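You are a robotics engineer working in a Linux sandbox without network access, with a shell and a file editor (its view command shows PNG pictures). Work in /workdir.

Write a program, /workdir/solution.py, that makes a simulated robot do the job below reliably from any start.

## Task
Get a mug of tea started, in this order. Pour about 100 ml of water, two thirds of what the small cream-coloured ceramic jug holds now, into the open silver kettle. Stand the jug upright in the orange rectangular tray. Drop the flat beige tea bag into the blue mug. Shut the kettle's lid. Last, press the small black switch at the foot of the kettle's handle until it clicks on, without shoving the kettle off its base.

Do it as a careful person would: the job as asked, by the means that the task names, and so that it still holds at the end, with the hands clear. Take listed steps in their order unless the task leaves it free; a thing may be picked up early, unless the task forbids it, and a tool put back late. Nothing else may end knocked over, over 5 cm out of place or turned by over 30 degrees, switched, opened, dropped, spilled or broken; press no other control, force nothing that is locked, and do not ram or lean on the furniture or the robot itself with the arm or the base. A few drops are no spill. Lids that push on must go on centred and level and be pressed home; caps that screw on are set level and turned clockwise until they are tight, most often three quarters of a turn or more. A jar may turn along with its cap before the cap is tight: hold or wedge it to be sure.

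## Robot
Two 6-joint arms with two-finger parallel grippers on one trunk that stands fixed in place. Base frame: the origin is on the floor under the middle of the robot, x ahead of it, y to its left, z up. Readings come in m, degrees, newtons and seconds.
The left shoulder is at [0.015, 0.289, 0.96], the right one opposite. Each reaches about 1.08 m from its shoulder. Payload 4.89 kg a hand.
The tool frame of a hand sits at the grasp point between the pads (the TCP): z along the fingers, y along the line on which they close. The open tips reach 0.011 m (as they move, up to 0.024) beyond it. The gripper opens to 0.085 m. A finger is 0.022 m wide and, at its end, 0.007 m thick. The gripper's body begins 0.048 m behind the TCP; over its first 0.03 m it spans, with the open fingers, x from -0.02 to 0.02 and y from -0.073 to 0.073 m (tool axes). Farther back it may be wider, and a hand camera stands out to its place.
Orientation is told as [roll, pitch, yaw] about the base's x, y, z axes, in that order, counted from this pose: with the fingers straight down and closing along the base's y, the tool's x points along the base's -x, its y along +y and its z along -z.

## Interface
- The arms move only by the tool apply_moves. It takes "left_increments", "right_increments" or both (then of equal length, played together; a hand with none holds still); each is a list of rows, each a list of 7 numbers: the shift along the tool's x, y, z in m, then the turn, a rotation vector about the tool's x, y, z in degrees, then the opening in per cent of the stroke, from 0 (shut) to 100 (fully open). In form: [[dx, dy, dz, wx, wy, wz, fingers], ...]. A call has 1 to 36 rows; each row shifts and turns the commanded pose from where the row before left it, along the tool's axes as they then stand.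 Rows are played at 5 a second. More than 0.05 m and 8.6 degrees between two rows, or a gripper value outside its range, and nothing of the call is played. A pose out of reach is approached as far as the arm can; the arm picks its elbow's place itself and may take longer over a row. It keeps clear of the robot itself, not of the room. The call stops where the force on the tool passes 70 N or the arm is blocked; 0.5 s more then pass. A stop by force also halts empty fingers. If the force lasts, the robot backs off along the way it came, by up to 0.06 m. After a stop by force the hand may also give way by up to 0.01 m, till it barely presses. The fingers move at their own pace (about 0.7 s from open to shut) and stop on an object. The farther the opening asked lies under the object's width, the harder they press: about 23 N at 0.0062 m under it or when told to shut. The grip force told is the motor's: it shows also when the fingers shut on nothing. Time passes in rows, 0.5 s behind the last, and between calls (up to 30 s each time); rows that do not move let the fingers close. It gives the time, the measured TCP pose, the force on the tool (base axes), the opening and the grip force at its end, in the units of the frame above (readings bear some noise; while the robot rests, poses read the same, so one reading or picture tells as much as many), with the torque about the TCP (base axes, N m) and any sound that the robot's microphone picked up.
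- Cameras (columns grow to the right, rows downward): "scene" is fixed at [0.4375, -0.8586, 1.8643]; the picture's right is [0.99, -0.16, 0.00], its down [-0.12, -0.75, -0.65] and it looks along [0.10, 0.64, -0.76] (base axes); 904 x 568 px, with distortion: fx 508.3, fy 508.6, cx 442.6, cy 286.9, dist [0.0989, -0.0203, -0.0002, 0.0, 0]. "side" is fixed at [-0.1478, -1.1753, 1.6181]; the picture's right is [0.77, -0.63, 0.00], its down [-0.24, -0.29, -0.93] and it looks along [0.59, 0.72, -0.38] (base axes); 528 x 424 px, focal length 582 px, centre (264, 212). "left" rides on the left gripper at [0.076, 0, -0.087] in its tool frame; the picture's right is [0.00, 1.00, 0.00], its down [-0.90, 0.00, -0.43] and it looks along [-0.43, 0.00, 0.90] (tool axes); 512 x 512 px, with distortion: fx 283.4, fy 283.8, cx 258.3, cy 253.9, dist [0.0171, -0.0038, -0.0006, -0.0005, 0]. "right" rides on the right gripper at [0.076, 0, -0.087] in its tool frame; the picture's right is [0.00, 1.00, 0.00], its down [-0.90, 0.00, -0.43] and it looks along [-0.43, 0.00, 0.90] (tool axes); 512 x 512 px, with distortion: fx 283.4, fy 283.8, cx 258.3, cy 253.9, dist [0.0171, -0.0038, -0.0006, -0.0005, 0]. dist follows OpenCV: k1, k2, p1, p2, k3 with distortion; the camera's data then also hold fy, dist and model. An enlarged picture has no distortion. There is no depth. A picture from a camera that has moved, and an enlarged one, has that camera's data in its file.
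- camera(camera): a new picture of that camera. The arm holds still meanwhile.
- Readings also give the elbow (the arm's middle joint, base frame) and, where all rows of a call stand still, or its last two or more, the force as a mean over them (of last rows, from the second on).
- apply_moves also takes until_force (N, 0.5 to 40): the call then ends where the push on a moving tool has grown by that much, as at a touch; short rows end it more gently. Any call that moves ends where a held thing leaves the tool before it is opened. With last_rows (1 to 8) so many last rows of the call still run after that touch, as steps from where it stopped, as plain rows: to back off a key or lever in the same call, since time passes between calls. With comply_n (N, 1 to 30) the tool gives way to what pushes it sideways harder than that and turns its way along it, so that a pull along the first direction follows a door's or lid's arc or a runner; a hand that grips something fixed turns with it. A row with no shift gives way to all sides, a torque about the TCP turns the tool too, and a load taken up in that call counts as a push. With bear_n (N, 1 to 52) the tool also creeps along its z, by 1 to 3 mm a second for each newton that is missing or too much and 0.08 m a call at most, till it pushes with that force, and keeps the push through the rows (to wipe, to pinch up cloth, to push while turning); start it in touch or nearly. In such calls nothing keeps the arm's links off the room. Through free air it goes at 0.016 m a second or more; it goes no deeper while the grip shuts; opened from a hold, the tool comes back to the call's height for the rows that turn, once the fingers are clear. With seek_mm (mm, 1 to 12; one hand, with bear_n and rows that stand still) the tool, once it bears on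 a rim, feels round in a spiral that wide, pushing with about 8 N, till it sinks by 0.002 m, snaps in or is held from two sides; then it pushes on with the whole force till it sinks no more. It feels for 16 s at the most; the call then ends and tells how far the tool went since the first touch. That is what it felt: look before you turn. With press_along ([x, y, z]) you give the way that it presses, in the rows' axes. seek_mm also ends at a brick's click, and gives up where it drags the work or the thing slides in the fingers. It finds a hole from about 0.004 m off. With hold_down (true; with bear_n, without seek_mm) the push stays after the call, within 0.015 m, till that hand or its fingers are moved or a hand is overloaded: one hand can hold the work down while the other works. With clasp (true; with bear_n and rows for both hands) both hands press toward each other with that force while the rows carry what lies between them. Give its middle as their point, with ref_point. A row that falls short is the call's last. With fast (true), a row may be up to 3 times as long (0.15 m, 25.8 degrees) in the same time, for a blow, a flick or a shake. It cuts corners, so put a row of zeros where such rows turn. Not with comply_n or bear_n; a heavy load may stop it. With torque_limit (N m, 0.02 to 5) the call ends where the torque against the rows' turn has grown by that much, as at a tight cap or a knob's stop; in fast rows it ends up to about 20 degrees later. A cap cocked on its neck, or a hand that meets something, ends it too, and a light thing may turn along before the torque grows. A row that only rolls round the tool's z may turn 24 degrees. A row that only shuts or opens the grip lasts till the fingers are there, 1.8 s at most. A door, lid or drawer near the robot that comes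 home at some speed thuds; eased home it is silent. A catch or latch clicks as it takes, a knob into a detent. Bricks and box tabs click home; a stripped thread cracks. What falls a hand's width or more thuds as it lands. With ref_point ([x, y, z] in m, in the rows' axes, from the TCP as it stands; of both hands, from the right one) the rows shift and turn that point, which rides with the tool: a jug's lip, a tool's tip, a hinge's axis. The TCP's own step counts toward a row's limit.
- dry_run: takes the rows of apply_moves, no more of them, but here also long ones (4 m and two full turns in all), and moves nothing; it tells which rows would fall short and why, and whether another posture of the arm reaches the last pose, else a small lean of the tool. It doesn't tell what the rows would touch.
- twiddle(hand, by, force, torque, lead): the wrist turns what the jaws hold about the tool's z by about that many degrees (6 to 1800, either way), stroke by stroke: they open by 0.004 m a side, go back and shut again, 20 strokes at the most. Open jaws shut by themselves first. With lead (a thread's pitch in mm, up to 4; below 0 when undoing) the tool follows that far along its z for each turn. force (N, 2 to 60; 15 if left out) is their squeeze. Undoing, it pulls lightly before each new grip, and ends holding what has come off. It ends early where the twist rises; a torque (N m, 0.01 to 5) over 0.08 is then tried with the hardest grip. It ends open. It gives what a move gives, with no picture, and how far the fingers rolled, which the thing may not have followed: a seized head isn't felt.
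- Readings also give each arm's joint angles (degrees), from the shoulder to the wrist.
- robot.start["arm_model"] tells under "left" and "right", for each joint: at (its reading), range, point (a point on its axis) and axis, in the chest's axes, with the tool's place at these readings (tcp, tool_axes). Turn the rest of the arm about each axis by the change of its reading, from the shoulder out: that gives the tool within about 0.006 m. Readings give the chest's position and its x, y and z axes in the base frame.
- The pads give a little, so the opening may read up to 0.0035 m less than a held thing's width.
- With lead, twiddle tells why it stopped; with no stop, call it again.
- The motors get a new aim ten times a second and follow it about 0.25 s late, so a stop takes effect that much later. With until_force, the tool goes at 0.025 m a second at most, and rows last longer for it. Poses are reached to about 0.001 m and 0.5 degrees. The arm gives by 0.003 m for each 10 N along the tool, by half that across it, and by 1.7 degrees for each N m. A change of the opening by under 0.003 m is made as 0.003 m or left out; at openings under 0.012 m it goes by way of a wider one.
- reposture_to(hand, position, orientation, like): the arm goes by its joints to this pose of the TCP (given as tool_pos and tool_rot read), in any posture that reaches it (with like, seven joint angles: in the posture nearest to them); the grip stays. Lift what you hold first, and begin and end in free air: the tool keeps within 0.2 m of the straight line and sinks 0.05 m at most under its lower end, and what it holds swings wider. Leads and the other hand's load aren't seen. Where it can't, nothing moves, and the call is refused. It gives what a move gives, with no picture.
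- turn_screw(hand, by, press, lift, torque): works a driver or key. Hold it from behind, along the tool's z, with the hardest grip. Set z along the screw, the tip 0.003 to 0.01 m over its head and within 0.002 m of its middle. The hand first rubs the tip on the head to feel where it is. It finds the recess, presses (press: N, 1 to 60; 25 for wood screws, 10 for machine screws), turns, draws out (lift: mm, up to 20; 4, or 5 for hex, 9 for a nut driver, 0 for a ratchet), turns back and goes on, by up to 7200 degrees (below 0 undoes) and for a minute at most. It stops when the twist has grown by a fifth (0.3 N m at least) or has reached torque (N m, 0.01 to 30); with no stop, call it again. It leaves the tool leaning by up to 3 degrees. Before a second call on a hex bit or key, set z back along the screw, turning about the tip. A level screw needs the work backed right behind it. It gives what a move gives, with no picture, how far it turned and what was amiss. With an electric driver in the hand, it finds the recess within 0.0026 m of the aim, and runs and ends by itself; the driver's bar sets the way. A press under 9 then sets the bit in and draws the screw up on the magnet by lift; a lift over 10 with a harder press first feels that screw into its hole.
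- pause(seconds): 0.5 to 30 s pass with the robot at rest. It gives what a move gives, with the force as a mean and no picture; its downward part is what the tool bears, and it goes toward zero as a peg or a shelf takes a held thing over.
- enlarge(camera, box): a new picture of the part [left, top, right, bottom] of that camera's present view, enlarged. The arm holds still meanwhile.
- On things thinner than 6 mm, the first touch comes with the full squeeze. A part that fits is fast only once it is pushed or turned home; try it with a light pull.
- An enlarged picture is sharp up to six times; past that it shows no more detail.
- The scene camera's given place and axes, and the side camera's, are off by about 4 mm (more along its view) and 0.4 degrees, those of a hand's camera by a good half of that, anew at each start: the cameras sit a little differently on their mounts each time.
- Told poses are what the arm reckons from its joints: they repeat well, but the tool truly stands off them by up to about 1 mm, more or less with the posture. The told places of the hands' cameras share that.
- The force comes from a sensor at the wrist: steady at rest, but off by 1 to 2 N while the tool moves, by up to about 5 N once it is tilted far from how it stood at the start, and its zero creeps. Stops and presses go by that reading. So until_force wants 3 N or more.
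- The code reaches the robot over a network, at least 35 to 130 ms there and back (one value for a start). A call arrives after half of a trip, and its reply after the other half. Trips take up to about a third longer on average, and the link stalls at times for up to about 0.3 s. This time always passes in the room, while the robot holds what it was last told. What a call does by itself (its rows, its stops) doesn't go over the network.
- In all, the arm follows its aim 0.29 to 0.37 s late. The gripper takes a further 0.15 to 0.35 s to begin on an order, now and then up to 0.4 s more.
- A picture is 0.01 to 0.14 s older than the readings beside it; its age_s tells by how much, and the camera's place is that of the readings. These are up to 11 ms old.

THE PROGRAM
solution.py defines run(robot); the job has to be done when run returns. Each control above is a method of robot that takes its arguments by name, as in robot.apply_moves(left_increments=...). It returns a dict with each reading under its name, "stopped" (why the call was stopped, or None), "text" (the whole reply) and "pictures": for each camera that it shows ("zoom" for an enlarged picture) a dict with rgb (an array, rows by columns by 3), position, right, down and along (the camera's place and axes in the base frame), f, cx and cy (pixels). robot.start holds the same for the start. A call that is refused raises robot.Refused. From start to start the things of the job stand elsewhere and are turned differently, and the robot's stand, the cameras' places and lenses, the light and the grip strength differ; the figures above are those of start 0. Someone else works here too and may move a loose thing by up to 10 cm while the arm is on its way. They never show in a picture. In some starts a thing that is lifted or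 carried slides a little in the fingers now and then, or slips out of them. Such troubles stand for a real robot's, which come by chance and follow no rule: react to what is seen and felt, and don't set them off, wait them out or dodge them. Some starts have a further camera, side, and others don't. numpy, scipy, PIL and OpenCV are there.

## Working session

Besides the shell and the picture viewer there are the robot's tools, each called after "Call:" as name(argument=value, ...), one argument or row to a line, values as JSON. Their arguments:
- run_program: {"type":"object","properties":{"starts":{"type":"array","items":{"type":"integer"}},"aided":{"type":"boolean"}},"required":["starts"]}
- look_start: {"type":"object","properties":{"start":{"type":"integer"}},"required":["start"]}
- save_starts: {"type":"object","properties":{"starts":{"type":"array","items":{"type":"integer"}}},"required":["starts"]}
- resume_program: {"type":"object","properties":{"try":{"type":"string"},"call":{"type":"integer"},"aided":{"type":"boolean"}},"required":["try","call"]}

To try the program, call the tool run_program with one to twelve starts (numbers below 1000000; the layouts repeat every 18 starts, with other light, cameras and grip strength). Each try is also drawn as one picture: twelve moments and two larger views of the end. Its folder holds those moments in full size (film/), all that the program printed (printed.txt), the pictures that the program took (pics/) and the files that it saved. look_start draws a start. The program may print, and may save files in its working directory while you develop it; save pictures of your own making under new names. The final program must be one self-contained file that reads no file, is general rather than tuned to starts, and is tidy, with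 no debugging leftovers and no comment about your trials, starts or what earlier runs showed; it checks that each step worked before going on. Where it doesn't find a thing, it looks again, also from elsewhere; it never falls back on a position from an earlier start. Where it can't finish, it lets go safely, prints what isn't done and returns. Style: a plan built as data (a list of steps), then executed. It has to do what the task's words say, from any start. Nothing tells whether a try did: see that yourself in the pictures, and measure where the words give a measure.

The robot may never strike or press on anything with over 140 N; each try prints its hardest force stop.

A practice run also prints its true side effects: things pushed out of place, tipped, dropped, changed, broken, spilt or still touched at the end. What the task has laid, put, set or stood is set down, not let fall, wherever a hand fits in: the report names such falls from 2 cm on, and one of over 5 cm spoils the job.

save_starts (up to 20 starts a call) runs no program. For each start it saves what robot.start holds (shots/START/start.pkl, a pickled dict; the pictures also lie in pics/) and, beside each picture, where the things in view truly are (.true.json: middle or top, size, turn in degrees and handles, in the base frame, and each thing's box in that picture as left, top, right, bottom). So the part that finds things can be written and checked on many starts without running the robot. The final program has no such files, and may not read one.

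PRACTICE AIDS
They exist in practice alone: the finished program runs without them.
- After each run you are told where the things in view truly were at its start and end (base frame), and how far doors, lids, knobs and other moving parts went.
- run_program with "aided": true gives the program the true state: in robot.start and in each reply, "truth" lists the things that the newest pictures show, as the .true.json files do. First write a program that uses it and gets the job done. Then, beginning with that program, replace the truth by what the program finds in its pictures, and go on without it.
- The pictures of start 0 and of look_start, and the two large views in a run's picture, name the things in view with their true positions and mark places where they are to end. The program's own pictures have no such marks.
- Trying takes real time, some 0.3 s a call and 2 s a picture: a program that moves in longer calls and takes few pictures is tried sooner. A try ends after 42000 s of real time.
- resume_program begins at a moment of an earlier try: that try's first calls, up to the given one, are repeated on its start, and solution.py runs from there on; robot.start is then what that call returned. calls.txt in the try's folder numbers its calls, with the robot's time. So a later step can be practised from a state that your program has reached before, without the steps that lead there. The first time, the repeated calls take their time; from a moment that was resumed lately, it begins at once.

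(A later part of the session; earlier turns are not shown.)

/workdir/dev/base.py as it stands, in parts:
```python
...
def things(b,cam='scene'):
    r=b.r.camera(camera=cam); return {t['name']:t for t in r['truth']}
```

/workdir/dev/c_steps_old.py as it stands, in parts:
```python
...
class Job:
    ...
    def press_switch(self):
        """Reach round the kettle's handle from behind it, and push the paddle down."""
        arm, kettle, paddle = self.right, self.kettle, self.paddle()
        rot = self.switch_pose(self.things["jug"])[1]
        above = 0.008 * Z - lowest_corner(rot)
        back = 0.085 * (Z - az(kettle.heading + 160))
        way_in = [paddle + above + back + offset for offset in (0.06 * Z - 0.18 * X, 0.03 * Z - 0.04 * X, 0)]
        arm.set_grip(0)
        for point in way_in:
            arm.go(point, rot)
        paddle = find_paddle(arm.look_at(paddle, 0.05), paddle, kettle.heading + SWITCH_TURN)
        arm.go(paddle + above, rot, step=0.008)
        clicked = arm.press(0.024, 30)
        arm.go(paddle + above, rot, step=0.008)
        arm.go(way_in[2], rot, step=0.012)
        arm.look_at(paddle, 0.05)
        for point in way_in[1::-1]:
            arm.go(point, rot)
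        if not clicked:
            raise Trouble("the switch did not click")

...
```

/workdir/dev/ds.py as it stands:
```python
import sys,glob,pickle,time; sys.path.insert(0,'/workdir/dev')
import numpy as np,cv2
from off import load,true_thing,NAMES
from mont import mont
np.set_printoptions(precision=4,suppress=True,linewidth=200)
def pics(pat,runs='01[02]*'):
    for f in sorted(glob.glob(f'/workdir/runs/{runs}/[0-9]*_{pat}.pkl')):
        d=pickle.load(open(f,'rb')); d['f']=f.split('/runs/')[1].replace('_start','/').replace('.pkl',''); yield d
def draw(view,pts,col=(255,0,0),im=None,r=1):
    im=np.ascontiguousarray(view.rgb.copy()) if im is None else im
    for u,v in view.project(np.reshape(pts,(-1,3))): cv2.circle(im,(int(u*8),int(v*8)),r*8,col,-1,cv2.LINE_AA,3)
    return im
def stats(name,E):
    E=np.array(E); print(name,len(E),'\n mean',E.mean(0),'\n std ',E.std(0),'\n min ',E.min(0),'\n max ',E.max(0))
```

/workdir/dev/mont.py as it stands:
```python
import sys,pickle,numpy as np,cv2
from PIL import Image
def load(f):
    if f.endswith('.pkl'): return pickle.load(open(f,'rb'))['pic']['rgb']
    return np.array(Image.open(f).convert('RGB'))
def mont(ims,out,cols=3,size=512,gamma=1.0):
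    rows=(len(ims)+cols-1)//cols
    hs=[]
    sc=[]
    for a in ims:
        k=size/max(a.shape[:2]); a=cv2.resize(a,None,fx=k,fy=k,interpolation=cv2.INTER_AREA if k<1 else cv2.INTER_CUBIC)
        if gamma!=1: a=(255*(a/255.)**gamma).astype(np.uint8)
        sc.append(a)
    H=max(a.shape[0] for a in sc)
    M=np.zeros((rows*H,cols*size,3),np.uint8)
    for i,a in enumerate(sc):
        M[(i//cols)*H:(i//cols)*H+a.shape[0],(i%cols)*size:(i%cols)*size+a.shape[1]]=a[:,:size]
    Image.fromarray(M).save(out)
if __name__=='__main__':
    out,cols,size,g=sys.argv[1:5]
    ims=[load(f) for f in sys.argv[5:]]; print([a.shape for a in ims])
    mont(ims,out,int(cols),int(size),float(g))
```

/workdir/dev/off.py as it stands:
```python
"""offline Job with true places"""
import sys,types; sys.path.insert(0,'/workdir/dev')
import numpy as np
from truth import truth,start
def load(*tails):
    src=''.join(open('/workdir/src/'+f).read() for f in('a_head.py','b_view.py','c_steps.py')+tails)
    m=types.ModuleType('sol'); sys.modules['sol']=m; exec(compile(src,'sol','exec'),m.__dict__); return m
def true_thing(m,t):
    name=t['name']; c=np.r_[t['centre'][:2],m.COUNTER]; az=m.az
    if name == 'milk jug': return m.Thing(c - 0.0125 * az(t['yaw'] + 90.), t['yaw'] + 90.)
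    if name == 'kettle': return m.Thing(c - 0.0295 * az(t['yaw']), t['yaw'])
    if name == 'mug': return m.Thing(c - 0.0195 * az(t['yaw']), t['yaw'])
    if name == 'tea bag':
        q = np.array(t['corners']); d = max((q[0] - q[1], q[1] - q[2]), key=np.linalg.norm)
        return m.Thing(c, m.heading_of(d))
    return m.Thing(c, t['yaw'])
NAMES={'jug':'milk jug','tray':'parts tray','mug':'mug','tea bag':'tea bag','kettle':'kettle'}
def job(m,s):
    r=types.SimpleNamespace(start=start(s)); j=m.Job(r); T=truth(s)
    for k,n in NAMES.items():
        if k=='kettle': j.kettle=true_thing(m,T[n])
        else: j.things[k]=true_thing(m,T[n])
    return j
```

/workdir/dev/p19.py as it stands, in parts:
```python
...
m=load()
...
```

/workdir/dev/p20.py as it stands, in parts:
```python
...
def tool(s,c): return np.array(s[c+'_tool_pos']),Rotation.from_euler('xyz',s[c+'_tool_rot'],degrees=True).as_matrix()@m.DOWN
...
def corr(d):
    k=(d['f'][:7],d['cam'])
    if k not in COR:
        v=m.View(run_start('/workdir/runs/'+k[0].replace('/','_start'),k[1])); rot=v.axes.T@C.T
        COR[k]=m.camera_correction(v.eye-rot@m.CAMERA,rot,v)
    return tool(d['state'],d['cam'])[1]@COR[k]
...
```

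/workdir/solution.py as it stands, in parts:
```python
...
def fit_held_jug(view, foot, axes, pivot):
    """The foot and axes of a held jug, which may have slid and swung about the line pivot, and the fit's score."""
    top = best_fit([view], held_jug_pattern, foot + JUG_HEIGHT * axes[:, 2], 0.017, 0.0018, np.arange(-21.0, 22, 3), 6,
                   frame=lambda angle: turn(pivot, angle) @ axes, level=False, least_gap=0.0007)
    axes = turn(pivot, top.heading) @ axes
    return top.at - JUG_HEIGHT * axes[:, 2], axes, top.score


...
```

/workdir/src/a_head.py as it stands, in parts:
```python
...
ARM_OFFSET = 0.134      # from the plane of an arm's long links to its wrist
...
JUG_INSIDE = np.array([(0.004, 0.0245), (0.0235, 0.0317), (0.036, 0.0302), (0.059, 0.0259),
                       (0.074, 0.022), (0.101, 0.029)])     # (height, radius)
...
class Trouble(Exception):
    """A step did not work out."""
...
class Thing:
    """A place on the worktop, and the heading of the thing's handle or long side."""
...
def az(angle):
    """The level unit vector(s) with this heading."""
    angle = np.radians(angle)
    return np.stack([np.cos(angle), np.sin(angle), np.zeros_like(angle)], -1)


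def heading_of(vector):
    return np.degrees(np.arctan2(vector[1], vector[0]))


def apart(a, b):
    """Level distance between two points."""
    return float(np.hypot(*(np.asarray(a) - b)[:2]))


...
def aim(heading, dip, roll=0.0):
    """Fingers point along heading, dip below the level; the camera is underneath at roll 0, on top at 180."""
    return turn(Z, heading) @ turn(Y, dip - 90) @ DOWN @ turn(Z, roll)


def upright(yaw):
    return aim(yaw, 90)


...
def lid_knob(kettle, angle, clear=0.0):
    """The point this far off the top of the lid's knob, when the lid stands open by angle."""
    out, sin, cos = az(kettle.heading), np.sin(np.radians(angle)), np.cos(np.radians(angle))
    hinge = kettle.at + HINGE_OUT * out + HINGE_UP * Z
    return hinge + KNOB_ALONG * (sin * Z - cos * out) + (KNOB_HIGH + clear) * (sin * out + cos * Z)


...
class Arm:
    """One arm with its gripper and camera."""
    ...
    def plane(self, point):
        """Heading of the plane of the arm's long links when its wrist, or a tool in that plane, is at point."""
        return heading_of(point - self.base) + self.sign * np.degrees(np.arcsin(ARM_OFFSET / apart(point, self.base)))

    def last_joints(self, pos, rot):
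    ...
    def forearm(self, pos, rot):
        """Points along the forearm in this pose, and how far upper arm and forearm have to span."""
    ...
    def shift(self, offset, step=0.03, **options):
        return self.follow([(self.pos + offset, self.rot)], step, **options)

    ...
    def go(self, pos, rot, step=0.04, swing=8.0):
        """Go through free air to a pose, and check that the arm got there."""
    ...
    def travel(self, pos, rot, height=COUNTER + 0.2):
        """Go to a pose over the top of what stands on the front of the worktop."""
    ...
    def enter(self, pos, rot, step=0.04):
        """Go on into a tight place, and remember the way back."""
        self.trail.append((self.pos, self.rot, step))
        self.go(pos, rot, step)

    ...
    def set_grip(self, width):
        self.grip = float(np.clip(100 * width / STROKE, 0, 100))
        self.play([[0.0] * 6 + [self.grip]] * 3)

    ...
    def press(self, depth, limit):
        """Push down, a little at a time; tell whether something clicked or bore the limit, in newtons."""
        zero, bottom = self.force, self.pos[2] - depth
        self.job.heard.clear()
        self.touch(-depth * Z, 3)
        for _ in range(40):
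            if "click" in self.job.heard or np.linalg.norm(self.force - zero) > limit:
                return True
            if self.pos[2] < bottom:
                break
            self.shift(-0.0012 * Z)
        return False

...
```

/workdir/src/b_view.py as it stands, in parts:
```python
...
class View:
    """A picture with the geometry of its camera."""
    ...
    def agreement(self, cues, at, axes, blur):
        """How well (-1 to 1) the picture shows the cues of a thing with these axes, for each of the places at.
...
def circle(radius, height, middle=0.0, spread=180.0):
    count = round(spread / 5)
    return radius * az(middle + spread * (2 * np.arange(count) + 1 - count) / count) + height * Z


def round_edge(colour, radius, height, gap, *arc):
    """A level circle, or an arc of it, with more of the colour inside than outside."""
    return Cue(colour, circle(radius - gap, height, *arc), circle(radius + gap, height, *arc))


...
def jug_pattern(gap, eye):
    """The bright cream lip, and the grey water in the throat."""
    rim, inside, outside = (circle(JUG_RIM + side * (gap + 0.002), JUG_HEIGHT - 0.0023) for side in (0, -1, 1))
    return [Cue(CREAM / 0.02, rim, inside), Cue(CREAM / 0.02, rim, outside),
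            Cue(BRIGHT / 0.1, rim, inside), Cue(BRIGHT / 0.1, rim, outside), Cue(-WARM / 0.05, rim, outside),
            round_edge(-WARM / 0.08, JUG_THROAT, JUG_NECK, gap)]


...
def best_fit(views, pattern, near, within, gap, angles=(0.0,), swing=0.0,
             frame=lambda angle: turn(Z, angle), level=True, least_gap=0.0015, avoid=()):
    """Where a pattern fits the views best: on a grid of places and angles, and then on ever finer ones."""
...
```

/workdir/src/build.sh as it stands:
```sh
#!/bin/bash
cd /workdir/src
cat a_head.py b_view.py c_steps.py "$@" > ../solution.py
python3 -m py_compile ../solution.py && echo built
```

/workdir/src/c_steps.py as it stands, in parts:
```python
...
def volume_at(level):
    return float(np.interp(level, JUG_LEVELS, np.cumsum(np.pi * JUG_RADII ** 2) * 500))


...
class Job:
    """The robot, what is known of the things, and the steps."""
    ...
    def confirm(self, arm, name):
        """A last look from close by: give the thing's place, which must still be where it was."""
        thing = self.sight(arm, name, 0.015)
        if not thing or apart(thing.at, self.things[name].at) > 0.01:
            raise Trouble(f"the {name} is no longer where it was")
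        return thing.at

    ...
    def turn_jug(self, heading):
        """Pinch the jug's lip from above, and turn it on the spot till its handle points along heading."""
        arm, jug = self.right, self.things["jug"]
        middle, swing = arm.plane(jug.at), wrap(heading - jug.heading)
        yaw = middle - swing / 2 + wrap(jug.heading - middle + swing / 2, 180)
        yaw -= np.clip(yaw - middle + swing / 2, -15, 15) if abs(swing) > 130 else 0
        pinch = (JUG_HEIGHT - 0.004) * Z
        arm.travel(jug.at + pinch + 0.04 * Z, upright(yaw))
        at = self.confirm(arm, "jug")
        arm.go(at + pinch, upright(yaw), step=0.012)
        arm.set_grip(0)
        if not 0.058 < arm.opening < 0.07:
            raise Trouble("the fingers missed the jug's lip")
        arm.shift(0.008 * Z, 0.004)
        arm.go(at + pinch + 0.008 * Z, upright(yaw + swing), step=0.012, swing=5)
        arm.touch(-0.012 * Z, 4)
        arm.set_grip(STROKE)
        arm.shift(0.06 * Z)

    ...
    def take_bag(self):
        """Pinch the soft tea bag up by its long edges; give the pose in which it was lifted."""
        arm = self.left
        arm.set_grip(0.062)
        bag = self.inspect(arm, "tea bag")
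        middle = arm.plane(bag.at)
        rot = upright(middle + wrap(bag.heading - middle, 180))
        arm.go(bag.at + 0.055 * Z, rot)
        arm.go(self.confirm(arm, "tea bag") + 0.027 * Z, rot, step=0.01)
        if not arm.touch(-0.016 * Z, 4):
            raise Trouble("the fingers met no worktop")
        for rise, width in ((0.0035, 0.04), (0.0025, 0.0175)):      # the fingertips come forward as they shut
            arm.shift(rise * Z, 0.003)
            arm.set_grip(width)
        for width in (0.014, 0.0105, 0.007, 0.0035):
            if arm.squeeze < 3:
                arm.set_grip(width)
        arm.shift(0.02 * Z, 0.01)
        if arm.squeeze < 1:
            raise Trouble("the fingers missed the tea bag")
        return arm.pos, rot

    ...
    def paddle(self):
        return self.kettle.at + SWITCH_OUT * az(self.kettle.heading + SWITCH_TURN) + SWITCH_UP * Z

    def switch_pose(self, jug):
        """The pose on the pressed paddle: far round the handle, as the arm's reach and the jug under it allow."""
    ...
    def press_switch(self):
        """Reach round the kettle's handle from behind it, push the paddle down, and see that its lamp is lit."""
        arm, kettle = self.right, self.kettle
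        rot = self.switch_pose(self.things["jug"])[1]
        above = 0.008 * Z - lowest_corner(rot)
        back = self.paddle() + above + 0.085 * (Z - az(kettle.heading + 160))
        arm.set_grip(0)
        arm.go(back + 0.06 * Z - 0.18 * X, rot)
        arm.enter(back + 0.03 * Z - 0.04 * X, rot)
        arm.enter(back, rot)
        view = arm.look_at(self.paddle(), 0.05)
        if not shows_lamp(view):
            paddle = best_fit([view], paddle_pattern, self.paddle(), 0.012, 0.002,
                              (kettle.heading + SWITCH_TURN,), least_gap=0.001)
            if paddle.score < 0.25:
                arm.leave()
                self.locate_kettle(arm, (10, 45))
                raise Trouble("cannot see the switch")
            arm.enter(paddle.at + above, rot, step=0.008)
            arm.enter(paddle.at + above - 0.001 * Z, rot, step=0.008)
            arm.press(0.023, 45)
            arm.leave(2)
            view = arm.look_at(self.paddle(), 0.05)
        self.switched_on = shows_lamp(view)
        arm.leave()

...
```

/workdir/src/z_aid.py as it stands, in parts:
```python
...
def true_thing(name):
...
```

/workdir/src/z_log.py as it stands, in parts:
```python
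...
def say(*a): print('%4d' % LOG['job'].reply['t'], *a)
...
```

Call:
run_program(
  starts=[321,319,312,307,309,317],
  aided=true,
)

```text
start 321: the program ran to its end; ended at 357 s after 189 calls; force stops 0; side effects: none; picture: runs/019_start321/film.png
truly, at the start (base frame, m): milk jug middle [0.636, -0.087, 0.971], turned 165.0 degrees; kettle middle [0.831, 0.199, 1.031], turned -78.0 degrees; parts tray middle [0.508, -0.41, 0.94], turned -6.0 degrees; tea bag middle [0.55, 0.08, 0.924]; mug middle [0.574, 0.531, 0.966], turned 25.0 degrees; kettle lid middle [0.836, 0.18, 1.177], turned to 82.0 degrees (shut 0.0, open 82.0); kettle switch middle [0.89, 0.138, 0.958], turned to -0.0 degrees (shut 0.0, open 14.0)
truly, at the end (base frame, m): milk jug middle [0.514, -0.42, 0.975], turned -131.0 degrees; kettle middle [0.831, 0.199, 1.031], turned -78.0 degrees; parts tray middle [0.508, -0.41, 0.94], turned -6.0 degrees; tea bag middle [0.557, 0.532, 0.938]; mug middle [0.574, 0.531, 0.966], turned 25.0 degrees; kettle lid middle [0.826, 0.225, 1.125], turned to -0.0 degrees (shut 0.0, open 82.0); kettle switch middle [0.89, 0.138, 0.949], turned to 14.0 degrees (shut 0.0, open 14.0)
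truly, parts that move: kettle lid turns from 0 (shut) to 82 (open) degrees: 82 at the start, -0 to 82 on the way, -0 at the end; kettle switch turns from 0 (shut) to 14 (open) degrees: -0 at the start, -0 to 14 on the way, 14 at the end; glass cupboard door turns from 0 (shut) to 100 (open) degrees: 0 at the start, 0 to 0 on the way, 0 at the end; mug cupboard door turns from 0 (shut) to 100 (open) degrees: 0 at the start, 0 to 0 on the way, 0 at the end; cutlery drawer slides from 0 (shut) to 420 (open) mm: 0 at the start, 0 to 0 on the way, 0 at the end; utensil drawer slides from 0 (shut) to 420 (open) mm: 0 at the start, 0 to 0 on the way, 0 at the end
Done: find the things
Done: pour the water into the kettle
Done: put the jug down for the other hand
Done: stand the jug in the tray
Done: drop the tea bag into the mug
Done: shut the kettle's lid
Done: press the kettle's switch
Done: take the hands away

start 319: the program ran to its end; ended at 363 s after 193 calls; force stops 0; side effects: none; picture: runs/019_start319/film.png
truly, at the start (base frame, m): milk jug middle [0.65, -0.015, 0.971], turned 155.0 degrees; kettle middle [0.831, 0.099, 1.031], turned -78.0 degrees; parts tray middle [0.531, -0.391, 0.94], turned -15.0 degrees; tea bag middle [0.55, -0.02, 0.924]; mug middle [0.632, 0.417, 0.966], turned -13.0 degrees; kettle lid middle [0.836, 0.08, 1.177], turned to 82.0 degrees (shut 0.0, open 82.0); kettle switch middle [0.89, 0.038, 0.958], turned to -0.0 degrees (shut 0.0, open 14.0)
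truly, at the end (base frame, m): milk jug middle [0.527, -0.392, 0.974], turned -128.0 degrees; kettle middle [0.831, 0.099, 1.031], turned -78.0 degrees; parts tray middle [0.531, -0.391, 0.94], turned -15.0 degrees; tea bag middle [0.615, 0.42, 0.934]; mug middle [0.632, 0.417, 0.966], turned -13.0 degrees; kettle lid middle [0.826, 0.125, 1.125], turned to -0.0 degrees (shut 0.0, open 82.0); kettle switch middle [0.89, 0.039, 0.949], turned to 14.0 degrees (shut 0.0, open 14.0)
truly, parts that move: kettle lid turns from 0 (shut) to 82 (open) degrees: 82 at the start, -0 to 82 on the way, -0 at the end; kettle switch turns from 0 (shut) to 14 (open) degrees: -0 at the start, -0 to 14 on the way, 14 at the end; glass cupboard door turns from 0 (shut) to 100 (open) degrees: 0 at the start, 0 to 0 on the way, 0 at the end; mug cupboard door turns from 0 (shut) to 100 (open) degrees: 0 at the start, 0 to 0 on the way, 0 at the end; cutlery drawer slides from 0 (shut) to 420 (open) mm: 0 at the start, 0 to 0 on the way, 0 at the end; utensil drawer slides from 0 (shut) to 420 (open) mm: 0 at the start, 0 to 0 on the way, 0 at the end
Done: find the things
Done: pour the water into the kettle
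Done: put the jug down for the other hand
Done: stand the jug in the tray
Done: drop the tea bag into the mug
Done: shut the kettle's lid
Done: press the kettle's switch
Done: take the hands away

start 312: the program ran to its end; ended at 353 s after 194 calls; force stops 0; side effects: none; picture: runs/019_start312/film.png
truly, at the start (base frame, m): milk jug middle [0.52, 0.045, 0.971], turned 13.0 degrees; kettle middle [0.831, 0.249, 1.031], turned -78.0 degrees; parts tray middle [0.682, -0.438, 0.94], turned -81.0 degrees; tea bag middle [0.55, 0.13, 0.924]; mug middle [0.523, 0.263, 0.966], turned 133.0 degrees; kettle lid middle [0.836, 0.23, 1.177], turned to 82.0 degrees (shut 0.0, open 82.0); kettle switch middle [0.89, 0.188, 0.958], turned to -0.0 degrees (shut 0.0, open 14.0)
truly, at the end (base frame, m): milk jug middle [0.693, -0.441, 0.975], turned -129.0 degrees; kettle middle [0.831, 0.249, 1.031], turned -78.0 degrees; parts tray middle [0.682, -0.438, 0.94], turned -81.0 degrees; tea bag middle [0.536, 0.25, 0.933]; mug middle [0.523, 0.264, 0.966], turned 133.0 degrees; kettle lid middle [0.826, 0.275, 1.125], turned to -0.0 degrees (shut 0.0, open 82.0); kettle switch middle [0.89, 0.188, 0.949], turned to 14.0 degrees (shut 0.0, open 14.0)
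truly, parts that move: kettle lid turns from 0 (shut) to 82 (open) degrees: 82 at the start, -0 to 82 on the way, -0 at the end; kettle switch turns from 0 (shut) to 14 (open) degrees: -0 at the start, -0 to 14 on the way, 14 at the end; glass cupboard door turns from 0 (shut) to 100 (open) degrees: 0 at the start, 0 to 0 on the way, 0 at the end; mug cupboard door turns from 0 (shut) to 100 (open) degrees: 0 at the start, 0 to 0 on the way, 0 at the end; cutlery drawer slides from 0 (shut) to 420 (open) mm: 0 at the start, 0 to 0 on the way, 0 at the end; utensil drawer slides from 0 (shut) to 420 (open) mm: 0 at the start, 0 to 0 on the way, 0 at the end
Done: find the things
Done: pour the water into the kettle
Done: put the jug down for the other hand
Done: stand the jug in the tray
Done: drop the tea bag into the mug
Done: shut the kettle's lid
Done: press the kettle's switch
Done: take the hands away

start 307: the program ran to its end; ended at 356 s after 183 calls; force stops 0; side effects: none; picture: runs/019_start307/film.png
truly, at the start (base frame, m): milk jug middle [0.653, -0.06, 0.971], turned -90.0 degrees; kettle middle [0.881, 0.199, 1.031], turned -78.0 degrees; parts tray middle [0.64, -0.28, 0.94], turned 0.0 degrees; tea bag middle [0.6, 0.08, 0.924]; mug middle [0.63, 0.401, 0.966], turned -90.0 degrees; kettle lid middle [0.886, 0.181, 1.177], turned to 82.0 degrees (shut 0.0, open 82.0); kettle switch middle [0.94, 0.138, 0.958], turned to -0.0 degrees (shut 0.0, open 14.0)
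truly, at the end (base frame, m): milk jug middle [0.652, -0.333, 0.975], turned -113.0 degrees; kettle middle [0.881, 0.199, 1.031], turned -78.0 degrees; parts tray middle [0.64, -0.28, 0.94], turned 0.0 degrees; tea bag middle [0.631, 0.423, 0.936]; mug middle [0.63, 0.401, 0.966], turned -90.0 degrees; kettle lid middle [0.876, 0.225, 1.125], turned to -0.0 degrees (shut 0.0, open 82.0); kettle switch middle [0.94, 0.139, 0.949], turned to 14.0 degrees (shut 0.0, open 14.0)
truly, parts that move: kettle lid turns from 0 (shut) to 82 (open) degrees: 82 at the start, -0 to 82 on the way, -0 at the end; kettle switch turns from 0 (shut) to 14 (open) degrees: -0 at the start, -0 to 14 on the way, 14 at the end; cutlery drawer slides from 0 (shut) to 420 (open) mm: 0 at the start, 0 to 0 on the way, 0 at the end; utensil drawer slides from 0 (shut) to 420 (open) mm: 0 at the start, 0 to 0 on the way, 0 at the end
Done: find the things
Done: pour the water into the kettle
Done: put the jug down for the other hand
Done: stand the jug in the tray
Done: drop the tea bag into the mug
Done: shut the kettle's lid
Done: press the kettle's switch
Done: take the hands away

start 309: the program ran to its end; ended at 378 s after 210 calls; force stops 0; side effects: none; picture: runs/019_start309/film.png
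truly, at the start (base frame, m): milk jug middle [0.491, -0.245, 0.971], turned -6.0 degrees; kettle middle [0.831, 0.149, 1.031], turned -78.0 degrees; parts tray middle [0.667, -0.512, 0.94], turned -110.0 degrees; tea bag middle [0.55, 0.03, 0.924]; mug middle [0.566, 0.426, 0.966], turned -125.0 degrees; kettle lid middle [0.836, 0.131, 1.177], turned to 82.0 degrees (shut 0.0, open 82.0); kettle switch middle [0.89, 0.088, 0.958], turned to -0.0 degrees (shut 0.0, open 14.0)
truly, at the end (base frame, m): milk jug middle [0.677, -0.522, 0.975], turned -138.0 degrees; kettle middle [0.831, 0.149, 1.031], turned -78.0 degrees; parts tray middle [0.667, -0.512, 0.94], turned -110.0 degrees; tea bag middle [0.579, 0.444, 0.935]; mug middle [0.567, 0.426, 0.966], turned -125.0 degrees; kettle lid middle [0.826, 0.175, 1.125], turned to -0.0 degrees (shut 0.0, open 82.0); kettle switch middle [0.89, 0.089, 0.949], turned to 14.0 degrees (shut 0.0, open 14.0)
truly, parts that move: kettle lid turns from 0 (shut) to 82 (open) degrees: 82 at the start, -0 to 82 on the way, -0 at the end; kettle switch turns from 0 (shut) to 14 (open) degrees: -0 at the start, -0 to 14 on the way, 14 at the end; glass cupboard door turns from 0 (shut) to 100 (open) degrees: 0 at the start, 0 to 0 on the way, 0 at the end; cutlery drawer slides from 0 (shut) to 420 (open) mm: 0 at the start, 0 to 0 on the way, 0 at the end; utensil drawer slides from 0 (shut) to 420 (open) mm: 0 at the start, 0 to 0 on the way, 0 at the end
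Done: find the things
Done: pour the water into the kettle
Done: put the jug down for the other hand
Done: stand the jug in the tray
   stop: stopped in row 3 (left hand): the held thing left the tool; the commanded pose is now the measured one
Trouble: the left arm was stopped: stopped in row 3 (left hand): the held thing left the tool; the commanded pose is now the measured one
Done: drop the tea bag into the mug
Done: shut the kettle's lid
Done: press the kettle's switch
Done: take the hands away

start 317: the program ran to its end; ended at 367 s after 187 calls; force stops 0; side effects: none; picture: runs/019_start317/film.png
truly, at the start (base frame, m): milk jug middle [0.588, -0.175, 0.971], turned 17.0 degrees; kettle middle [0.881, 0.099, 1.031], turned -78.0 degrees; parts tray middle [0.581, -0.377, 0.94], turned 13.0 degrees; tea bag middle [0.6, -0.02, 0.924]; mug middle [0.575, 0.435, 0.966], turned -89.0 degrees; kettle lid middle [0.886, 0.08, 1.177], turned to 82.0 degrees (shut 0.0, open 82.0); kettle switch middle [0.94, 0.038, 0.958], turned to -0.0 degrees (shut 0.0, open 14.0)
truly, at the end (base frame, m): milk jug middle [0.591, -0.386, 0.975], turned -126.0 degrees; kettle middle [0.881, 0.099, 1.031], turned -78.0 degrees; parts tray middle [0.581, -0.377, 0.94], turned 13.0 degrees; tea bag middle [0.577, 0.469, 0.938]; mug middle [0.574, 0.436, 0.966], turned -88.0 degrees; kettle lid middle [0.876, 0.125, 1.125], turned to -0.0 degrees (shut 0.0, open 82.0); kettle switch middle [0.94, 0.039, 0.949], turned to 14.0 degrees (shut 0.0, open 14.0)
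truly, parts that move: kettle lid turns from 0 (shut) to 82 (open) degrees: 82 at the start, -0 to 82 on the way, -0 at the end; kettle switch turns from 0 (shut) to 14 (open) degrees: -0 at the start, -0 to 14 on the way, 14 at the end; cutlery drawer slides from 0 (shut) to 420 (open) mm: 0 at the start, 0 to 0 on the way, 0 at the end; utensil drawer slides from 0 (shut) to 420 (open) mm: 0 at the start, 0 to 0 on the way, 0 at the end
Done: find the things
Done: pour the water into the kettle
Done: put the jug down for the other hand
Done: stand the jug in the tray
Done: drop the tea bag into the mug
Done: shut the kettle's lid
Done: press the kettle's switch
Done: take the hands away
```

```bash
cd /workdir/dev; cat > summ.py <<'E'
import sys,glob,re,numpy as np
"""least scores and worst errors over runs"""
S={}
for f in sorted(glob.glob('/workdir/runs/%s/fits.txt'%sys.argv[1])):
    lev=[];extra=[]
    for line in open(f):
        step=line[5:19]; items=line.split('|')[1].split(' tilt ')[0].split(';')
        best={}
        for it in items:
            w=it.split()
            if not w: continue
            if w[0]=='LEVEL': lev.append(w[2]); continue
            if w[0]=='handle': S.setdefault('handle',[]).append((1,0,abs(float(w[1][1:])))); continue
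            if w[0] in('bag_in_mug','lid_shut','lamp'): extra.append(w[0][0:3]+w[1]); continue
            sc=float(w[1]); e=float(w[2][1:]) if len(w)>2 and w[2][0]=='e' else 0; a=abs(float(w[3][1:])) if len(w)>3 and w[3][0]=='a' else abs(float(w[2])) if w[0]=='held_jug' else 0
            if w[0].endswith('*') and w[0]!='kettle_body*':
                if e>30: S.setdefault(w[0]+'false',[]).append((-sc,0,0))
                elif sc>best.get(w[0],(0,))[0]: best[w[0]]=(sc,e,a)
            else: S.setdefault(w[0],[]).append((sc,e,a))
        for k,v in best.items(): S.setdefault(k,[]).append(v)
        if ' tilt ' in line: lev.append('@'+line.split(' tilt ')[1][:4])
    print(f.split('/')[3],' '.join(lev),' '.join(extra))
for k,v in sorted(S.items()): v=np.array(v); print(k.ljust(13),len(v),'min score %.2f max err %.1f max ang %.1f'%(v[:,0].min(),v[:,1].max(),v[:,2].max()))
E
python3 summ.py '019*'; grep "drop the" ../runs/019_start309/fits.txt; cat > q8.py <<'E'
from ds import *
for d in pics('*','019*'):
    if 'inspect-mug' in d['f'] and d['state']['left_opening']<.03: print(d['f'][:11],d['state']['left_opening'],d['state']['left_gripper_force'],end=' | ')
    if '309' in d['f'] and 'bag' in d['f']: print('\n',d['f'],d['state']['t'],d['truth']['tea bag']['centre'])
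E
python3 q8.py
```

```text
019_start307 131 39 @76.3 bag0 bag1 bag1 lid1 lam0 lam1
019_start309 131 45 @76.4 bag0 bag0 bag1 bag1 lid1 lam0 lam1
019_start312 135 130 44 @76.6 bag0 bag1 bag1 lid1 lam0 lam1
019_start317 130 42 @76.6 bag0 bag1 bag1 lid1 lam0 lam1
019_start319 130 128 44 40 @77.3 bag0 bag1 bag1 lid1 lam0 lam1
019_start321 129 48 @76.7 bag0 bag1 bag1 lid1 lam0 lam1
bag           14 min score 0.54 max err 2.8 max ang 23.5
bag*          6 min score 0.67 max err 2.5 max ang 1.1
bag*false     14 min score -0.49 max err 0.0 max ang 0.0
fingers       12 min score 0.58 max err 0.0 max ang 0.0
handle        18 min score 1.00 max err 0.0 max ang 2.0
held_jug      51 min score 0.59 max err 0.0 max ang 4.0
jug           48 min score 0.27 max err 3.0 max ang 0.0
jug*          6 min score 0.45 max err 2.9 max ang 0.0
jug*false     13 min score -0.26 max err 0.0 max ang 0.0
kettle        12 min score 0.61 max err 2.4 max ang 1.3
kettle_body*  6 min score 0.56 max err 5.1 max ang 0.0
mug           19 min score 0.94 max err 1.8 max ang 0.0
mug*          6 min score 0.67 max err 3.0 max ang 0.0
mug*false     17 min score -0.12 max err 0.0 max ang 0.0
paddle        6 min score 0.38 max err 0.0 max ang 0.0
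tray          18 min score 0.62 max err 1.9 max ang 0.7
tray*         6 min score 0.83 max err 2.7 max ang 0.4
tray*false    13 min score -0.13 max err 0.0 max ang 0.0
 306 drop the tea b | mug 0.96 e1.1; bag_in_mug 0; bag 0.82 e0.7 a2.6; bag 0.81 e1.4 a-0.4; mug 0.96 e0.8; bag_in_mug 0; bag 0.55 e2.8 a18.3; bag 0.54 e1.5 a23.5; mug 0.96 e1.1; bag_in_mug 1; mug 0.96 e1.5; bag_in_mug 1 
019/307/036 0.0143 0.6 | 
 019/309/034_inspect-bag_lz 242.1 [0.55, 0.03, 0.924]

 019/309/035_confirm-bag_lz 243.6 [0.55, 0.03, 0.924]

 019/309/038_inspect-bag_lz 274.6 [0.55, 0.031, 0.928]

 019/309/039_confirm-bag_lz 276.7 [0.55, 0.031, 0.928]
019/309/040 0.0188 2.8 | 019/312/037 0.016 10.0 | 019/317/036 0.0173 0.5 | 019/319/038 0.0173 3.9 | 019/321/036 0.0169 0.7 | 
```

```bash
cd /workdir/dev; cat > q9.py <<'E'
from p20 import *
import itertools
rng=np.random.default_rng(0)
def views(tag):
    for d in pics(tag,'01[02679]*'):
        if '218/03' in d['f'] or '218/04' in d['f']: continue
        T=d['truth']['milk jug']; t=true_thing(m,T); t.at[2]=min(T['foot_top_z'][0],.924)
        yield d['f'],m.View(d['pic'],tool(d['state'],d['cam'])[1]@d['corr'] if 'corr' in d else corr(d)),t
def pat(gap,eye):
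    rim, inside, outside = (m.circle(m.JUG_RIM + side * (gap + 0.002), m.JUG_HEIGHT - 0.0023) for side in (0, -1, 1)); Q=m.Cue
    return m.jug_pattern(gap,eye)+[Q(m.BEIGE/.03,rim,inside),Q(m.BEIGE/.03,rim,outside),m.round_edge(-m.BEIGE/.03,m.JUG_THROAT,m.JUG_NECK,gap),m.round_edge(-m.BRIGHT/.2,m.JUG_THROAT,m.JUG_NECK,gap)]
print('cream-in cream-out bright-in bright-out warm-out throat-warm | beige-in beige-out throat-beige throat-dark')
for tag in('inspect-jug_*','confirm-jug_l*','confirm-jug_r*'):
    R=[];F=[]
    for f,v,t in views(tag):
        b=m.best_fit([v],m.jug_pattern,t.at,.006,.002); dip=np.degrees(np.arcsin(-v.axes[2,2]))
        R.append([v.agreement([c],b.at,np.eye(3),.00075) for c in pat(.0015,v.eye-b.at)]+[b.score,m.apart(v.eye,t.at)>.06])
        F.append(max(m.best_fit([v],m.jug_pattern,t.at+r*m.az(rng.uniform(0,360)),.015,.002).score for r in(.028,.05)))
    R=np.array(R)
    for k in(0,1):
        q=R[R[:,-1]==k,:-1]
        if len(q): print(tag,k,len(q),'\n  mean',q.mean(0).round(2),'\n  min ',q.min(0).round(2))
    print('  false',np.sort(F)[-4:].round(2))
E
python3 q9.py
```

```text
cream-in cream-out bright-in bright-out warm-out throat-warm | beige-in beige-out throat-beige throat-dark
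inspect-jug_* 0 116 
  mean [0.66 0.54 0.72 0.8  0.68 0.69 0.73 0.13 0.53 0.81 0.68] 
  min  [ 0.49  0.3   0.42  0.26  0.28  0.31  0.41 -0.89  0.29  0.5   0.44]
  false [0.17 0.18 0.19 0.19]
confirm-jug_l* 1 28 
  mean [0.65 0.41 0.57 0.74 0.73 0.33 0.73 0.16 0.32 0.27 0.57] 
  min  [ 0.48  0.15  0.47  0.43  0.55  0.16  0.35 -0.2   0.21  0.13  0.45]
  false [0.13 0.13 0.15 0.15]
confirm-jug_r* 0 25 
  mean [0.71 0.62 0.57 0.66 0.6  0.49 0.76 0.45 0.41 0.43 0.61] 
  min  [0.63 0.52 0.45 0.33 0.42 0.4  0.69 0.33 0.34 0.32 0.52]
confirm-jug_r* 1 28 
  mean [0.6  0.4  0.57 0.08 0.4  0.37 0.71 0.17 0.39 0.43 0.4 ] 
  min  [ 0.24  0.08  0.28 -0.45 -0.01  0.09  0.46 -0.03  0.21  0.15  0.26]
  false [0.15 0.16 0.18 0.18]
```

```bash
cd /workdir/dev; sed -n '1,/^print(.cream-in/p' q9.py | head -n -1 > q10.py; cat >> q10.py <<'E'
import sys
V={t:list(views(t)) for t in('inspect-jug_*','confirm-jug_l*','confirm-jug_r*')}; V['inspect-jug_*']=V['inspect-jug_*'][::3]
S=[(m.View(d['pic'],tool(d['state'],d['cam'])[1]@d['corr']),np.r_[d['state'][d['cam']+'_tool_pos'][:2],.92]+.05*m.X,true_thing(m,d['truth']['milk jug'])) for d in list(pics('scan_*','019*'))[:16] if 'milk jug' in d['truth']]
for sel in eval(sys.argv[1]):
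    p=lambda g,e:[c for i,c in enumerate(pat(g,e)) if i in sel]; row=[]; rng=np.random.default_rng(0)
    for tag,L in V.items():
        T=[m.best_fit([v],p,t.at,.006,.002) for f,v,t in L]; F=[m.best_fit([v],p,t.at+r*m.az(rng.uniform(0,360)),.015,.002).score for f,v,t in L for r in(.028,.05)]
        row.append('%.2f/%.2f e%.1f'%(min(b.score for b in T),max(F),1000*np.mean([m.apart(b.at,l[2].at) for b,l in zip(T,L)])))
    B=[(m.best_fit([v],p,mid,.25,.0026),t) for v,mid,t in S]
    print(sel,row,'search true',sorted(round(float(b.score),2) for b,t in B if m.apart(b.at,t.at)<.02),'false %.2f'%max(b.score for b,t in B if m.apart(b.at,t.at)>.02))
E
(python3 q10.py '[(0,1,2,3,4,5),(6,1,2,4,5)]' > /tmp/a.txt & python3 q10.py '[(6,1,2,3,4,5),(0,6,1,2,3,4,5,9)]' > /tmp/b.txt; wait); cat /tmp/a.txt /tmp/b.txt
```

```text
(0, 1, 2, 3, 4, 5) ['0.44/0.17 e1.7', '0.45/0.15 e1.5', '0.26/0.21 e1.7'] search true [0.33, 0.42, 0.52, 0.53, 0.55, 0.6, 0.64] false 0.26
(6, 1, 2, 4, 5) ['0.50/0.29 e1.5', '0.41/0.19 e1.5', '0.36/0.27 e1.6'] search true [0.34, 0.43, 0.53, 0.54, 0.55, 0.58, 0.63] false 0.31bash:  6388 Killed                     python3 q10.py '[(6,1,2,3,4,5),(0,6,1,2,3,4,5,9)]' > /tmp/b.txt
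```

```bash
cd /workdir/src; python3 - <<'E'
s=open('c_steps.py').read()
s=s.replace('''        arm.travel(jug.at + pinch + 0.04 * Z, upright(yaw))
        at = self.confirm(arm, "jug")
''','''        arm.travel(jug.at + pinch + 0.045 * Z + 0.04 * az(yaw), upright(yaw))
        at = self.confirm(arm, "jug")
        arm.go(at + pinch + 0.035 * Z, upright(yaw))
''')
s=s.replace('if arm.squeeze < 3:','if arm.squeeze < 6:').replace('arm.press(0.023, 45)','arm.press(0.023, 30)')
open('c_steps.py','w').write(s)
E
cat > z_fault.py <<'E'


# ================================================================ development aid: made-up faults
ONCE = set()
def once(k):
    if k in ONCE: return False
    ONCE.add(k); say('FAULT', k); return True
def nudge(job, name, d): job.things[name].at = job.things[name].at + d
_take = Job.take_jug
def take_jug(job, arm, heading, dip):
    if arm is job.left and once('jug belief'): nudge(job, 'jug', np.array([0.03, 0.06, 0]))
    _take(job, arm, heading, dip)
    if arm is job.right and once('jug slips'):
        arm.set_grip(0.075); arm.shift(0.06 * Z); arm.set_grip(0)
    elif arm is job.right and once('tray belief'): nudge(job, 'tray', np.array([0.06, -0.06, 0]) * (1 if job.things['tray'].at[0] < 0.62 else -1))
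Job.take_jug = take_jug
_bag = Job.take_bag
def take_bag(job):
    if once('bag belief'): nudge(job, 'tea bag', np.array([0.0, -0.08, 0]))
    r = _bag(job)
    if once('mug belief'): nudge(job, 'mug', np.array([0.02, -0.09, 0]))
    return r
Job.take_bag = take_bag
_press = Arm.press
def press(arm, depth, limit):
    r = _press(arm, depth, limit); say('press', r, arm.force)
    if once('press %g' % limit): raise Trouble('made up')
    return r
Arm.press = press
E
./build.sh z_aid.py z_log.py z_fault.py; cd ../dev; python3 - <<'E'
from off import *
m=load(); j=job(m,0)
for x in(.825,.875,.925):
    row=[]
    for y in(.028,.078,.128,.178,.228,.278,.328):
        j.kettle=m.Thing(np.array([x,y,.92]),-78.); pos,rot=j.switch_pose(None); r=m.aim(45,30)
        row.append('%.3f/%.3f'%(j.right.forearm(pos,rot)[1],j.right.forearm(m.lid_knob(j.kettle,30,.011)-.02*r[:,2],r)[1]))
    print(x,*row)
print(sorted({tuple(job(m,s).kettle.at[:2].round(2).tolist()) for s in range(18)}))
E
```

```text
built
0.825 0.709/0.659 0.720/0.681 0.735/0.705 0.754/0.731 0.775/0.759 0.798/0.790 0.815/0.822
0.875 0.758/0.702 0.769/0.722 0.783/0.745 0.800/0.770 0.807/0.797 0.832/0.826 0.857/0.857
0.925 0.807/0.745 0.805/0.764 0.818/0.786 0.835/0.810 0.855/0.836 0.877/0.864 0.901/0.894
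[(0.82, 0.08), (0.82, 0.13), (0.82, 0.18), (0.82, 0.23), (0.82, 0.28), (0.87, 0.13), (0.87, 0.18), (0.87, 0.23), (0.92, 0.08)]
```

Call:
run_program(
  starts=[323,329],
  aided=true,
)

```text
start 323: the program ran to its end; ended at 560 s after 317 calls; force stops 0; side effects: none; picture: runs/020_start323/film.png
truly, at the start (base frame, m): milk jug middle [0.632, -0.212, 0.971], turned -149.0 degrees; kettle middle [0.881, 0.149, 1.031], turned -78.0 degrees; parts tray middle [0.588, -0.53, 0.94], turned 75.0 degrees; tea bag middle [0.6, 0.03, 0.924]; mug middle [0.653, 0.446, 0.966], turned 149.0 degrees; kettle lid middle [0.886, 0.13, 1.177], turned to 82.0 degrees (shut 0.0, open 82.0); kettle switch middle [0.94, 0.088, 0.958], turned to -0.0 degrees (shut 0.0, open 14.0)
truly, at the end (base frame, m): milk jug middle [0.597, -0.541, 0.975], turned -143.0 degrees; kettle middle [0.88, 0.148, 1.031], turned -78.0 degrees; parts tray middle [0.588, -0.53, 0.94], turned 75.0 degrees; tea bag middle [0.655, 0.431, 0.938]; mug middle [0.653, 0.446, 0.966], turned 149.0 degrees; kettle lid middle [0.875, 0.175, 1.125], turned to -0.0 degrees (shut 0.0, open 82.0); kettle switch middle [0.939, 0.088, 0.949], turned to 14.0 degrees (shut 0.0, open 14.0)
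truly, parts that move: kettle lid turns from 0 (shut) to 82 (open) degrees: 82 at the start, -0 to 82 on the way, -0 at the end; kettle switch turns from 0 (shut) to 14 (open) degrees: -0 at the start, -0 to 14 on the way, 14 at the end; cutlery drawer slides from 0 (shut) to 420 (open) mm: 0 at the start, 0 to 0 on the way, 0 at the end; utensil drawer slides from 0 (shut) to 420 (open) mm: 0 at the start, 0 to 0 on the way, 0 at the end; hob power key slides from 0 (shut) to 2 (open) mm: -0 at the start, -0 to -0 on the way, -0 at the end; hob minus key slides from 0 (shut) to 2 (open) mm: -0 at the start, -0 to -0 on the way, -0 at the end
Done: find the things
  55 FAULT jug belief
Trouble: the jug is no longer where it was
Done: pour the water into the kettle
Done: put the jug down for the other hand
 236 FAULT jug slips
Trouble: the jug has slipped out of the fingers
 282 FAULT tray belief
Done: stand the jug in the tray
 332 FAULT bag belief
 387 FAULT mug belief
Done: drop the tea bag into the mug
 461 press True [ 3.2  0.8 15.4]
 461 FAULT press 48
Trouble: made up
 513 press True [13.3  5.4 48.9]
Done: shut the kettle's lid
 537 press True [-0.5 -2.   0. ]
 537 FAULT press 30
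Trouble: made up
Done: press the kettle's switch
Done: take the hands away

start 329: the program ran to its end; ended at 580 s after 333 calls; force stops 0; side effects: none; picture: runs/020_start329/film.png
truly, at the start (base frame, m): milk jug middle [0.559, -0.185, 0.971], turned 140.0 degrees; kettle middle [0.831, 0.149, 1.031], turned -78.0 degrees; parts tray middle [0.606, -0.452, 0.94], turned -166.0 degrees; tea bag middle [0.55, 0.03, 0.924]; mug middle [0.551, 0.351, 0.966], turned -47.0 degrees; kettle lid middle [0.836, 0.131, 1.177], turned to 82.0 degrees (shut 0.0, open 82.0); kettle switch middle [0.89, 0.088, 0.958], turned to -0.0 degrees (shut 0.0, open 14.0)
truly, at the end (base frame, m): milk jug middle [0.615, -0.464, 0.975], turned -134.0 degrees; kettle middle [0.831, 0.149, 1.031], turned -78.0 degrees; parts tray middle [0.606, -0.452, 0.94], turned -166.0 degrees; tea bag middle [0.535, 0.353, 0.942]; mug middle [0.551, 0.351, 0.966], turned -47.0 degrees; kettle lid middle [0.826, 0.175, 1.125], turned to -0.0 degrees (shut 0.0, open 82.0); kettle switch middle [0.889, 0.088, 0.949], turned to 14.0 degrees (shut 0.0, open 14.0)
truly, parts that move: kettle lid turns from 0 (shut) to 82 (open) degrees: 82 at the start, -0 to 82 on the way, -0 at the end; kettle switch turns from 0 (shut) to 14 (open) degrees: -0 at the start, -0 to 14 on the way, 14 at the end; glass cupboard door turns from 0 (shut) to 100 (open) degrees: 0 at the start, 0 to 0 on the way, 0 at the end; cutlery drawer slides from 0 (shut) to 420 (open) mm: 0 at the start, 0 to 0 on the way, 0 at the end; utensil drawer slides from 0 (shut) to 420 (open) mm: 0 at the start, 0 to 0 on the way, 0 at the end
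Done: find the things
  84 FAULT jug belief
Trouble: the jug is no longer where it was
Done: pour the water into the kettle
Done: put the jug down for the other hand
 267 FAULT jug slips
Trouble: the jug has slipped out of the fingers
 313 FAULT tray belief
Done: stand the jug in the tray
 359 FAULT bag belief
 415 FAULT mug belief
Done: drop the tea bag into the mug
 482 press True [0.8 1.2 8.7]
 482 FAULT press 48
Trouble: made up
 533 press True [10.1  6.6 49.7]
Done: shut the kettle's lid
 557 press True [ 0.1 -0.9  1.7]
 557 FAULT press 30
Trouble: made up
Done: press the kettle's switch
Done: take the hands away
```

```bash
cd /workdir/src; python3 - <<'E'
s=open('a_head.py').read()
s=s.replace('''        return heading_of(point - self.base) + self.sign * np.degrees(np.arcsin(ARM_OFFSET / apart(point, self.base)))
''','''        aside = np.degrees(np.arcsin(min(ARM_OFFSET / apart(point, self.base), 1)))
        return heading_of(point - self.base) + self.sign * aside
''')
s=s.replace('''        self.job.heard.clear()
''','''        self.job.heard.clear()
        self.trail.append((self.pos, self.rot, 0.008))
''')
open('a_head.py','w').write(s)
s=open('c_steps.py').read()
s=s.replace('''            arm.enter(paddle.at + above - 0.001 * Z, rot, step=0.008)
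            arm.press(0.023, 30)
''','''            arm.press(0.024, 30)
''')
open('c_steps.py','w').write(s)
E
./build.sh; cd ../dev; python3 summ.py '020*' | grep -v '\*'; cat > q11.py <<'E'
from p20 import *
R=[]
for d in pics('check_hold_lz','0[12][690]*'):
    if 'corr' not in d: continue
    pos,rot=tool(d['state'],'left')
    if pos[2]<1.15 or 'left_mean force' not in d['state']: continue
    v=m.View(d['pic'],rot@d['corr']); foot,axes,s=m.fit_held_jug(v,pos+rot@d['held'][0],rot@d['held'][1],rot[:,1])
    L=np.arange(0.008, 0.068, 0.00025); S=np.array([v.agreement([m.round_edge(-m.WARM/.2,r,h,.0008,0,45)],foot,axes,.0003) for h,r in zip(L,np.interp(L,*m.JUG_INSIDE.T))])
    h=L[S.argmax()]; R.append('%.0f:%.2f/%.2f'%(m.volume_at(h),S.max(),S[np.abs(L-h)>.007].max()))
print(*R)
E
python3 q11.py; awk 'length>120{print FILENAME": "FNR": "length}' ../solution.py; wc -l ../solution.py; python3 - <<'E'
import re,collections
s=open('/workdir/solution.py').read(); c=collections.Counter(re.findall(r'[A-Za-z_]\w*',s))
names=set(re.findall(r'def (\w+)',s))|set(re.findall(r'\b[A-Z][A-Z_]{2,}\b',s))
print([n for n in names if c[n]<2])
E
sed -n '/^# -* the job/,$p' ../solution.py | sed -n '1,60p'
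```

```text
built
020_start323 129 44 @76.9 bag0 bag1 bag1 lid1 lam0 lam1 lam1
020_start329 130 42 @76.6 bag0 bag1 bag1 lid1 lam0 lam1 lam1
bag           6 min score 0.16 max err 79.7 max ang 88.1
fingers       4 min score 0.54 max err 0.0 max ang 0.0
handle        9 min score 1.00 max err 0.0 max ang 2.0
held_jug      20 min score 0.60 max err 0.0 max ang 2.0
jug           26 min score 0.03 max err 82.2 max ang 0.0
kettle        8 min score 0.67 max err 1.7 max ang 1.7
mug           8 min score 0.08 max err 75.5 max ang 0.0
paddle        2 min score 0.40 max err 0.0 max ang 0.0
tray          10 min score 0.48 max err 2.4 max ang 1.6
131:0.53/0.05 129:0.53/0.05 37:0.46/0.05 125:0.56/0.11 40:0.49/0.08 131:0.58/0.12 39:0.53/0.07 131:0.57/0.14 45:0.54/0.05 135:0.58/0.07 130:0.59/0.09 44:0.53/0.04 130:0.55/0.11 42:0.52/0.06 130:0.57/0.06 128:0.57/0.08 44:0.51/0.02 40:0.48/0.04 129:0.57/0.09 48:0.51/0.05 129:0.60/0.07 44:0.54/0.02 130:0.62/0.09 42:0.54/0.06
../solution.py: 356: 123
../solution.py: 435: 122
1114 ../solution.py
['run']
# ---------------------------------------------------------------- the job

ASKED = 100.0               # to be poured, if that is two thirds of what the jug holds
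POUR_DIP = 32.0             # of the left hand's fingers on the jug's neck
POUR_SIDE = 62.0            # the jug tips this far to the right of where those fingers point
POUR_FROM_HANDLE = -40.0    # heading of the pour, counted from the kettle's handle
CARRY_DIP = 50.0            # of the right hand's fingers on the jug's neck
HANDLE_ASIDE = 20.0         # the jug's handle points this far to the left of the pouring fingers
SWITCH_AIMS = [(157.5, 33.5), (155.5, 33), (153.5, 32.5), (152, 32.5), (151, 35.5)]   # (from the handle, dip)
STATIONS = [[(0.52, y) for y in (-0.46, -0.19, 0.08, 0.38)],            # to look over the worktop from,
            [(0.56, y) for y in (0.52, 0.22, -0.1, -0.33, -0.6)]]       # in a first and a second round
PAST_FINGERS = [96, 30, 416, 300]       # parts of a hand camera's picture
PAST_JUG = [76, 30, 436, 215]
WIDE_AHEAD = [0, 0, 512, 340]


class Job:
    """The robot, what is known of the things, and the steps."""

    def __init__(self, robot):
        self.robot, self.reply, self.heard = robot, robot.start, set()
        self.left, self.right = Arm(self, "left"), Arm(self, "right")
        self.things = {}
        self.kettle = None
        self.holder = None          # the arm that has the jug
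        self.in_hand = None         # the held jug's foot and axes, in tool axes
        self.taken_by = 0.0         # heading of the fingers when they took the jug
        self.filled = None          # what the jug held at first
        self.water = None           # what it holds now
        self.tilt = None            # how far it is tipped to pour
        self.lid_down = self.switched_on = False

    def wait(self, seconds):
        self.note(self.robot.pause(seconds=seconds))

    def note(self, reply):
        self.reply = reply
        self.heard.update(str(reply.get("heard") or "").replace(",", " ").split())
        return reply

    # ---- finding the things

    def clear_for(self, arm):
        """Take the other arm out of this one's way."""
        (self.left if arm is self.right else self.right).park()

    def scan(self, x, y):
        """A view of the worktop from high up, and the middle of what it shows."""
        arm = self.left if y > 0 else self.right
        self.clear_for(arm)
        arm.travel(np.array([x, y, COUNTER + 0.43]), aim(0, 80))
        return arm.look(PAST_FINGERS), np.array([x + 0.02, y, COUNTER])

    def search(self, names=tuple(KINDS)):
        """Look over the whole worktop for things, and once more from elsewhere if one is missing."""
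        for stations in STATIONS:
            scans, missing = [self.scan(x, y) for x, y in stations], []
            for name in names:
                others = [thing.at for other, thing in self.things.items() if other != name]
                found = [thing for view, middle in scans if (thing := find(name, view, middle, 0.25, others))]
```

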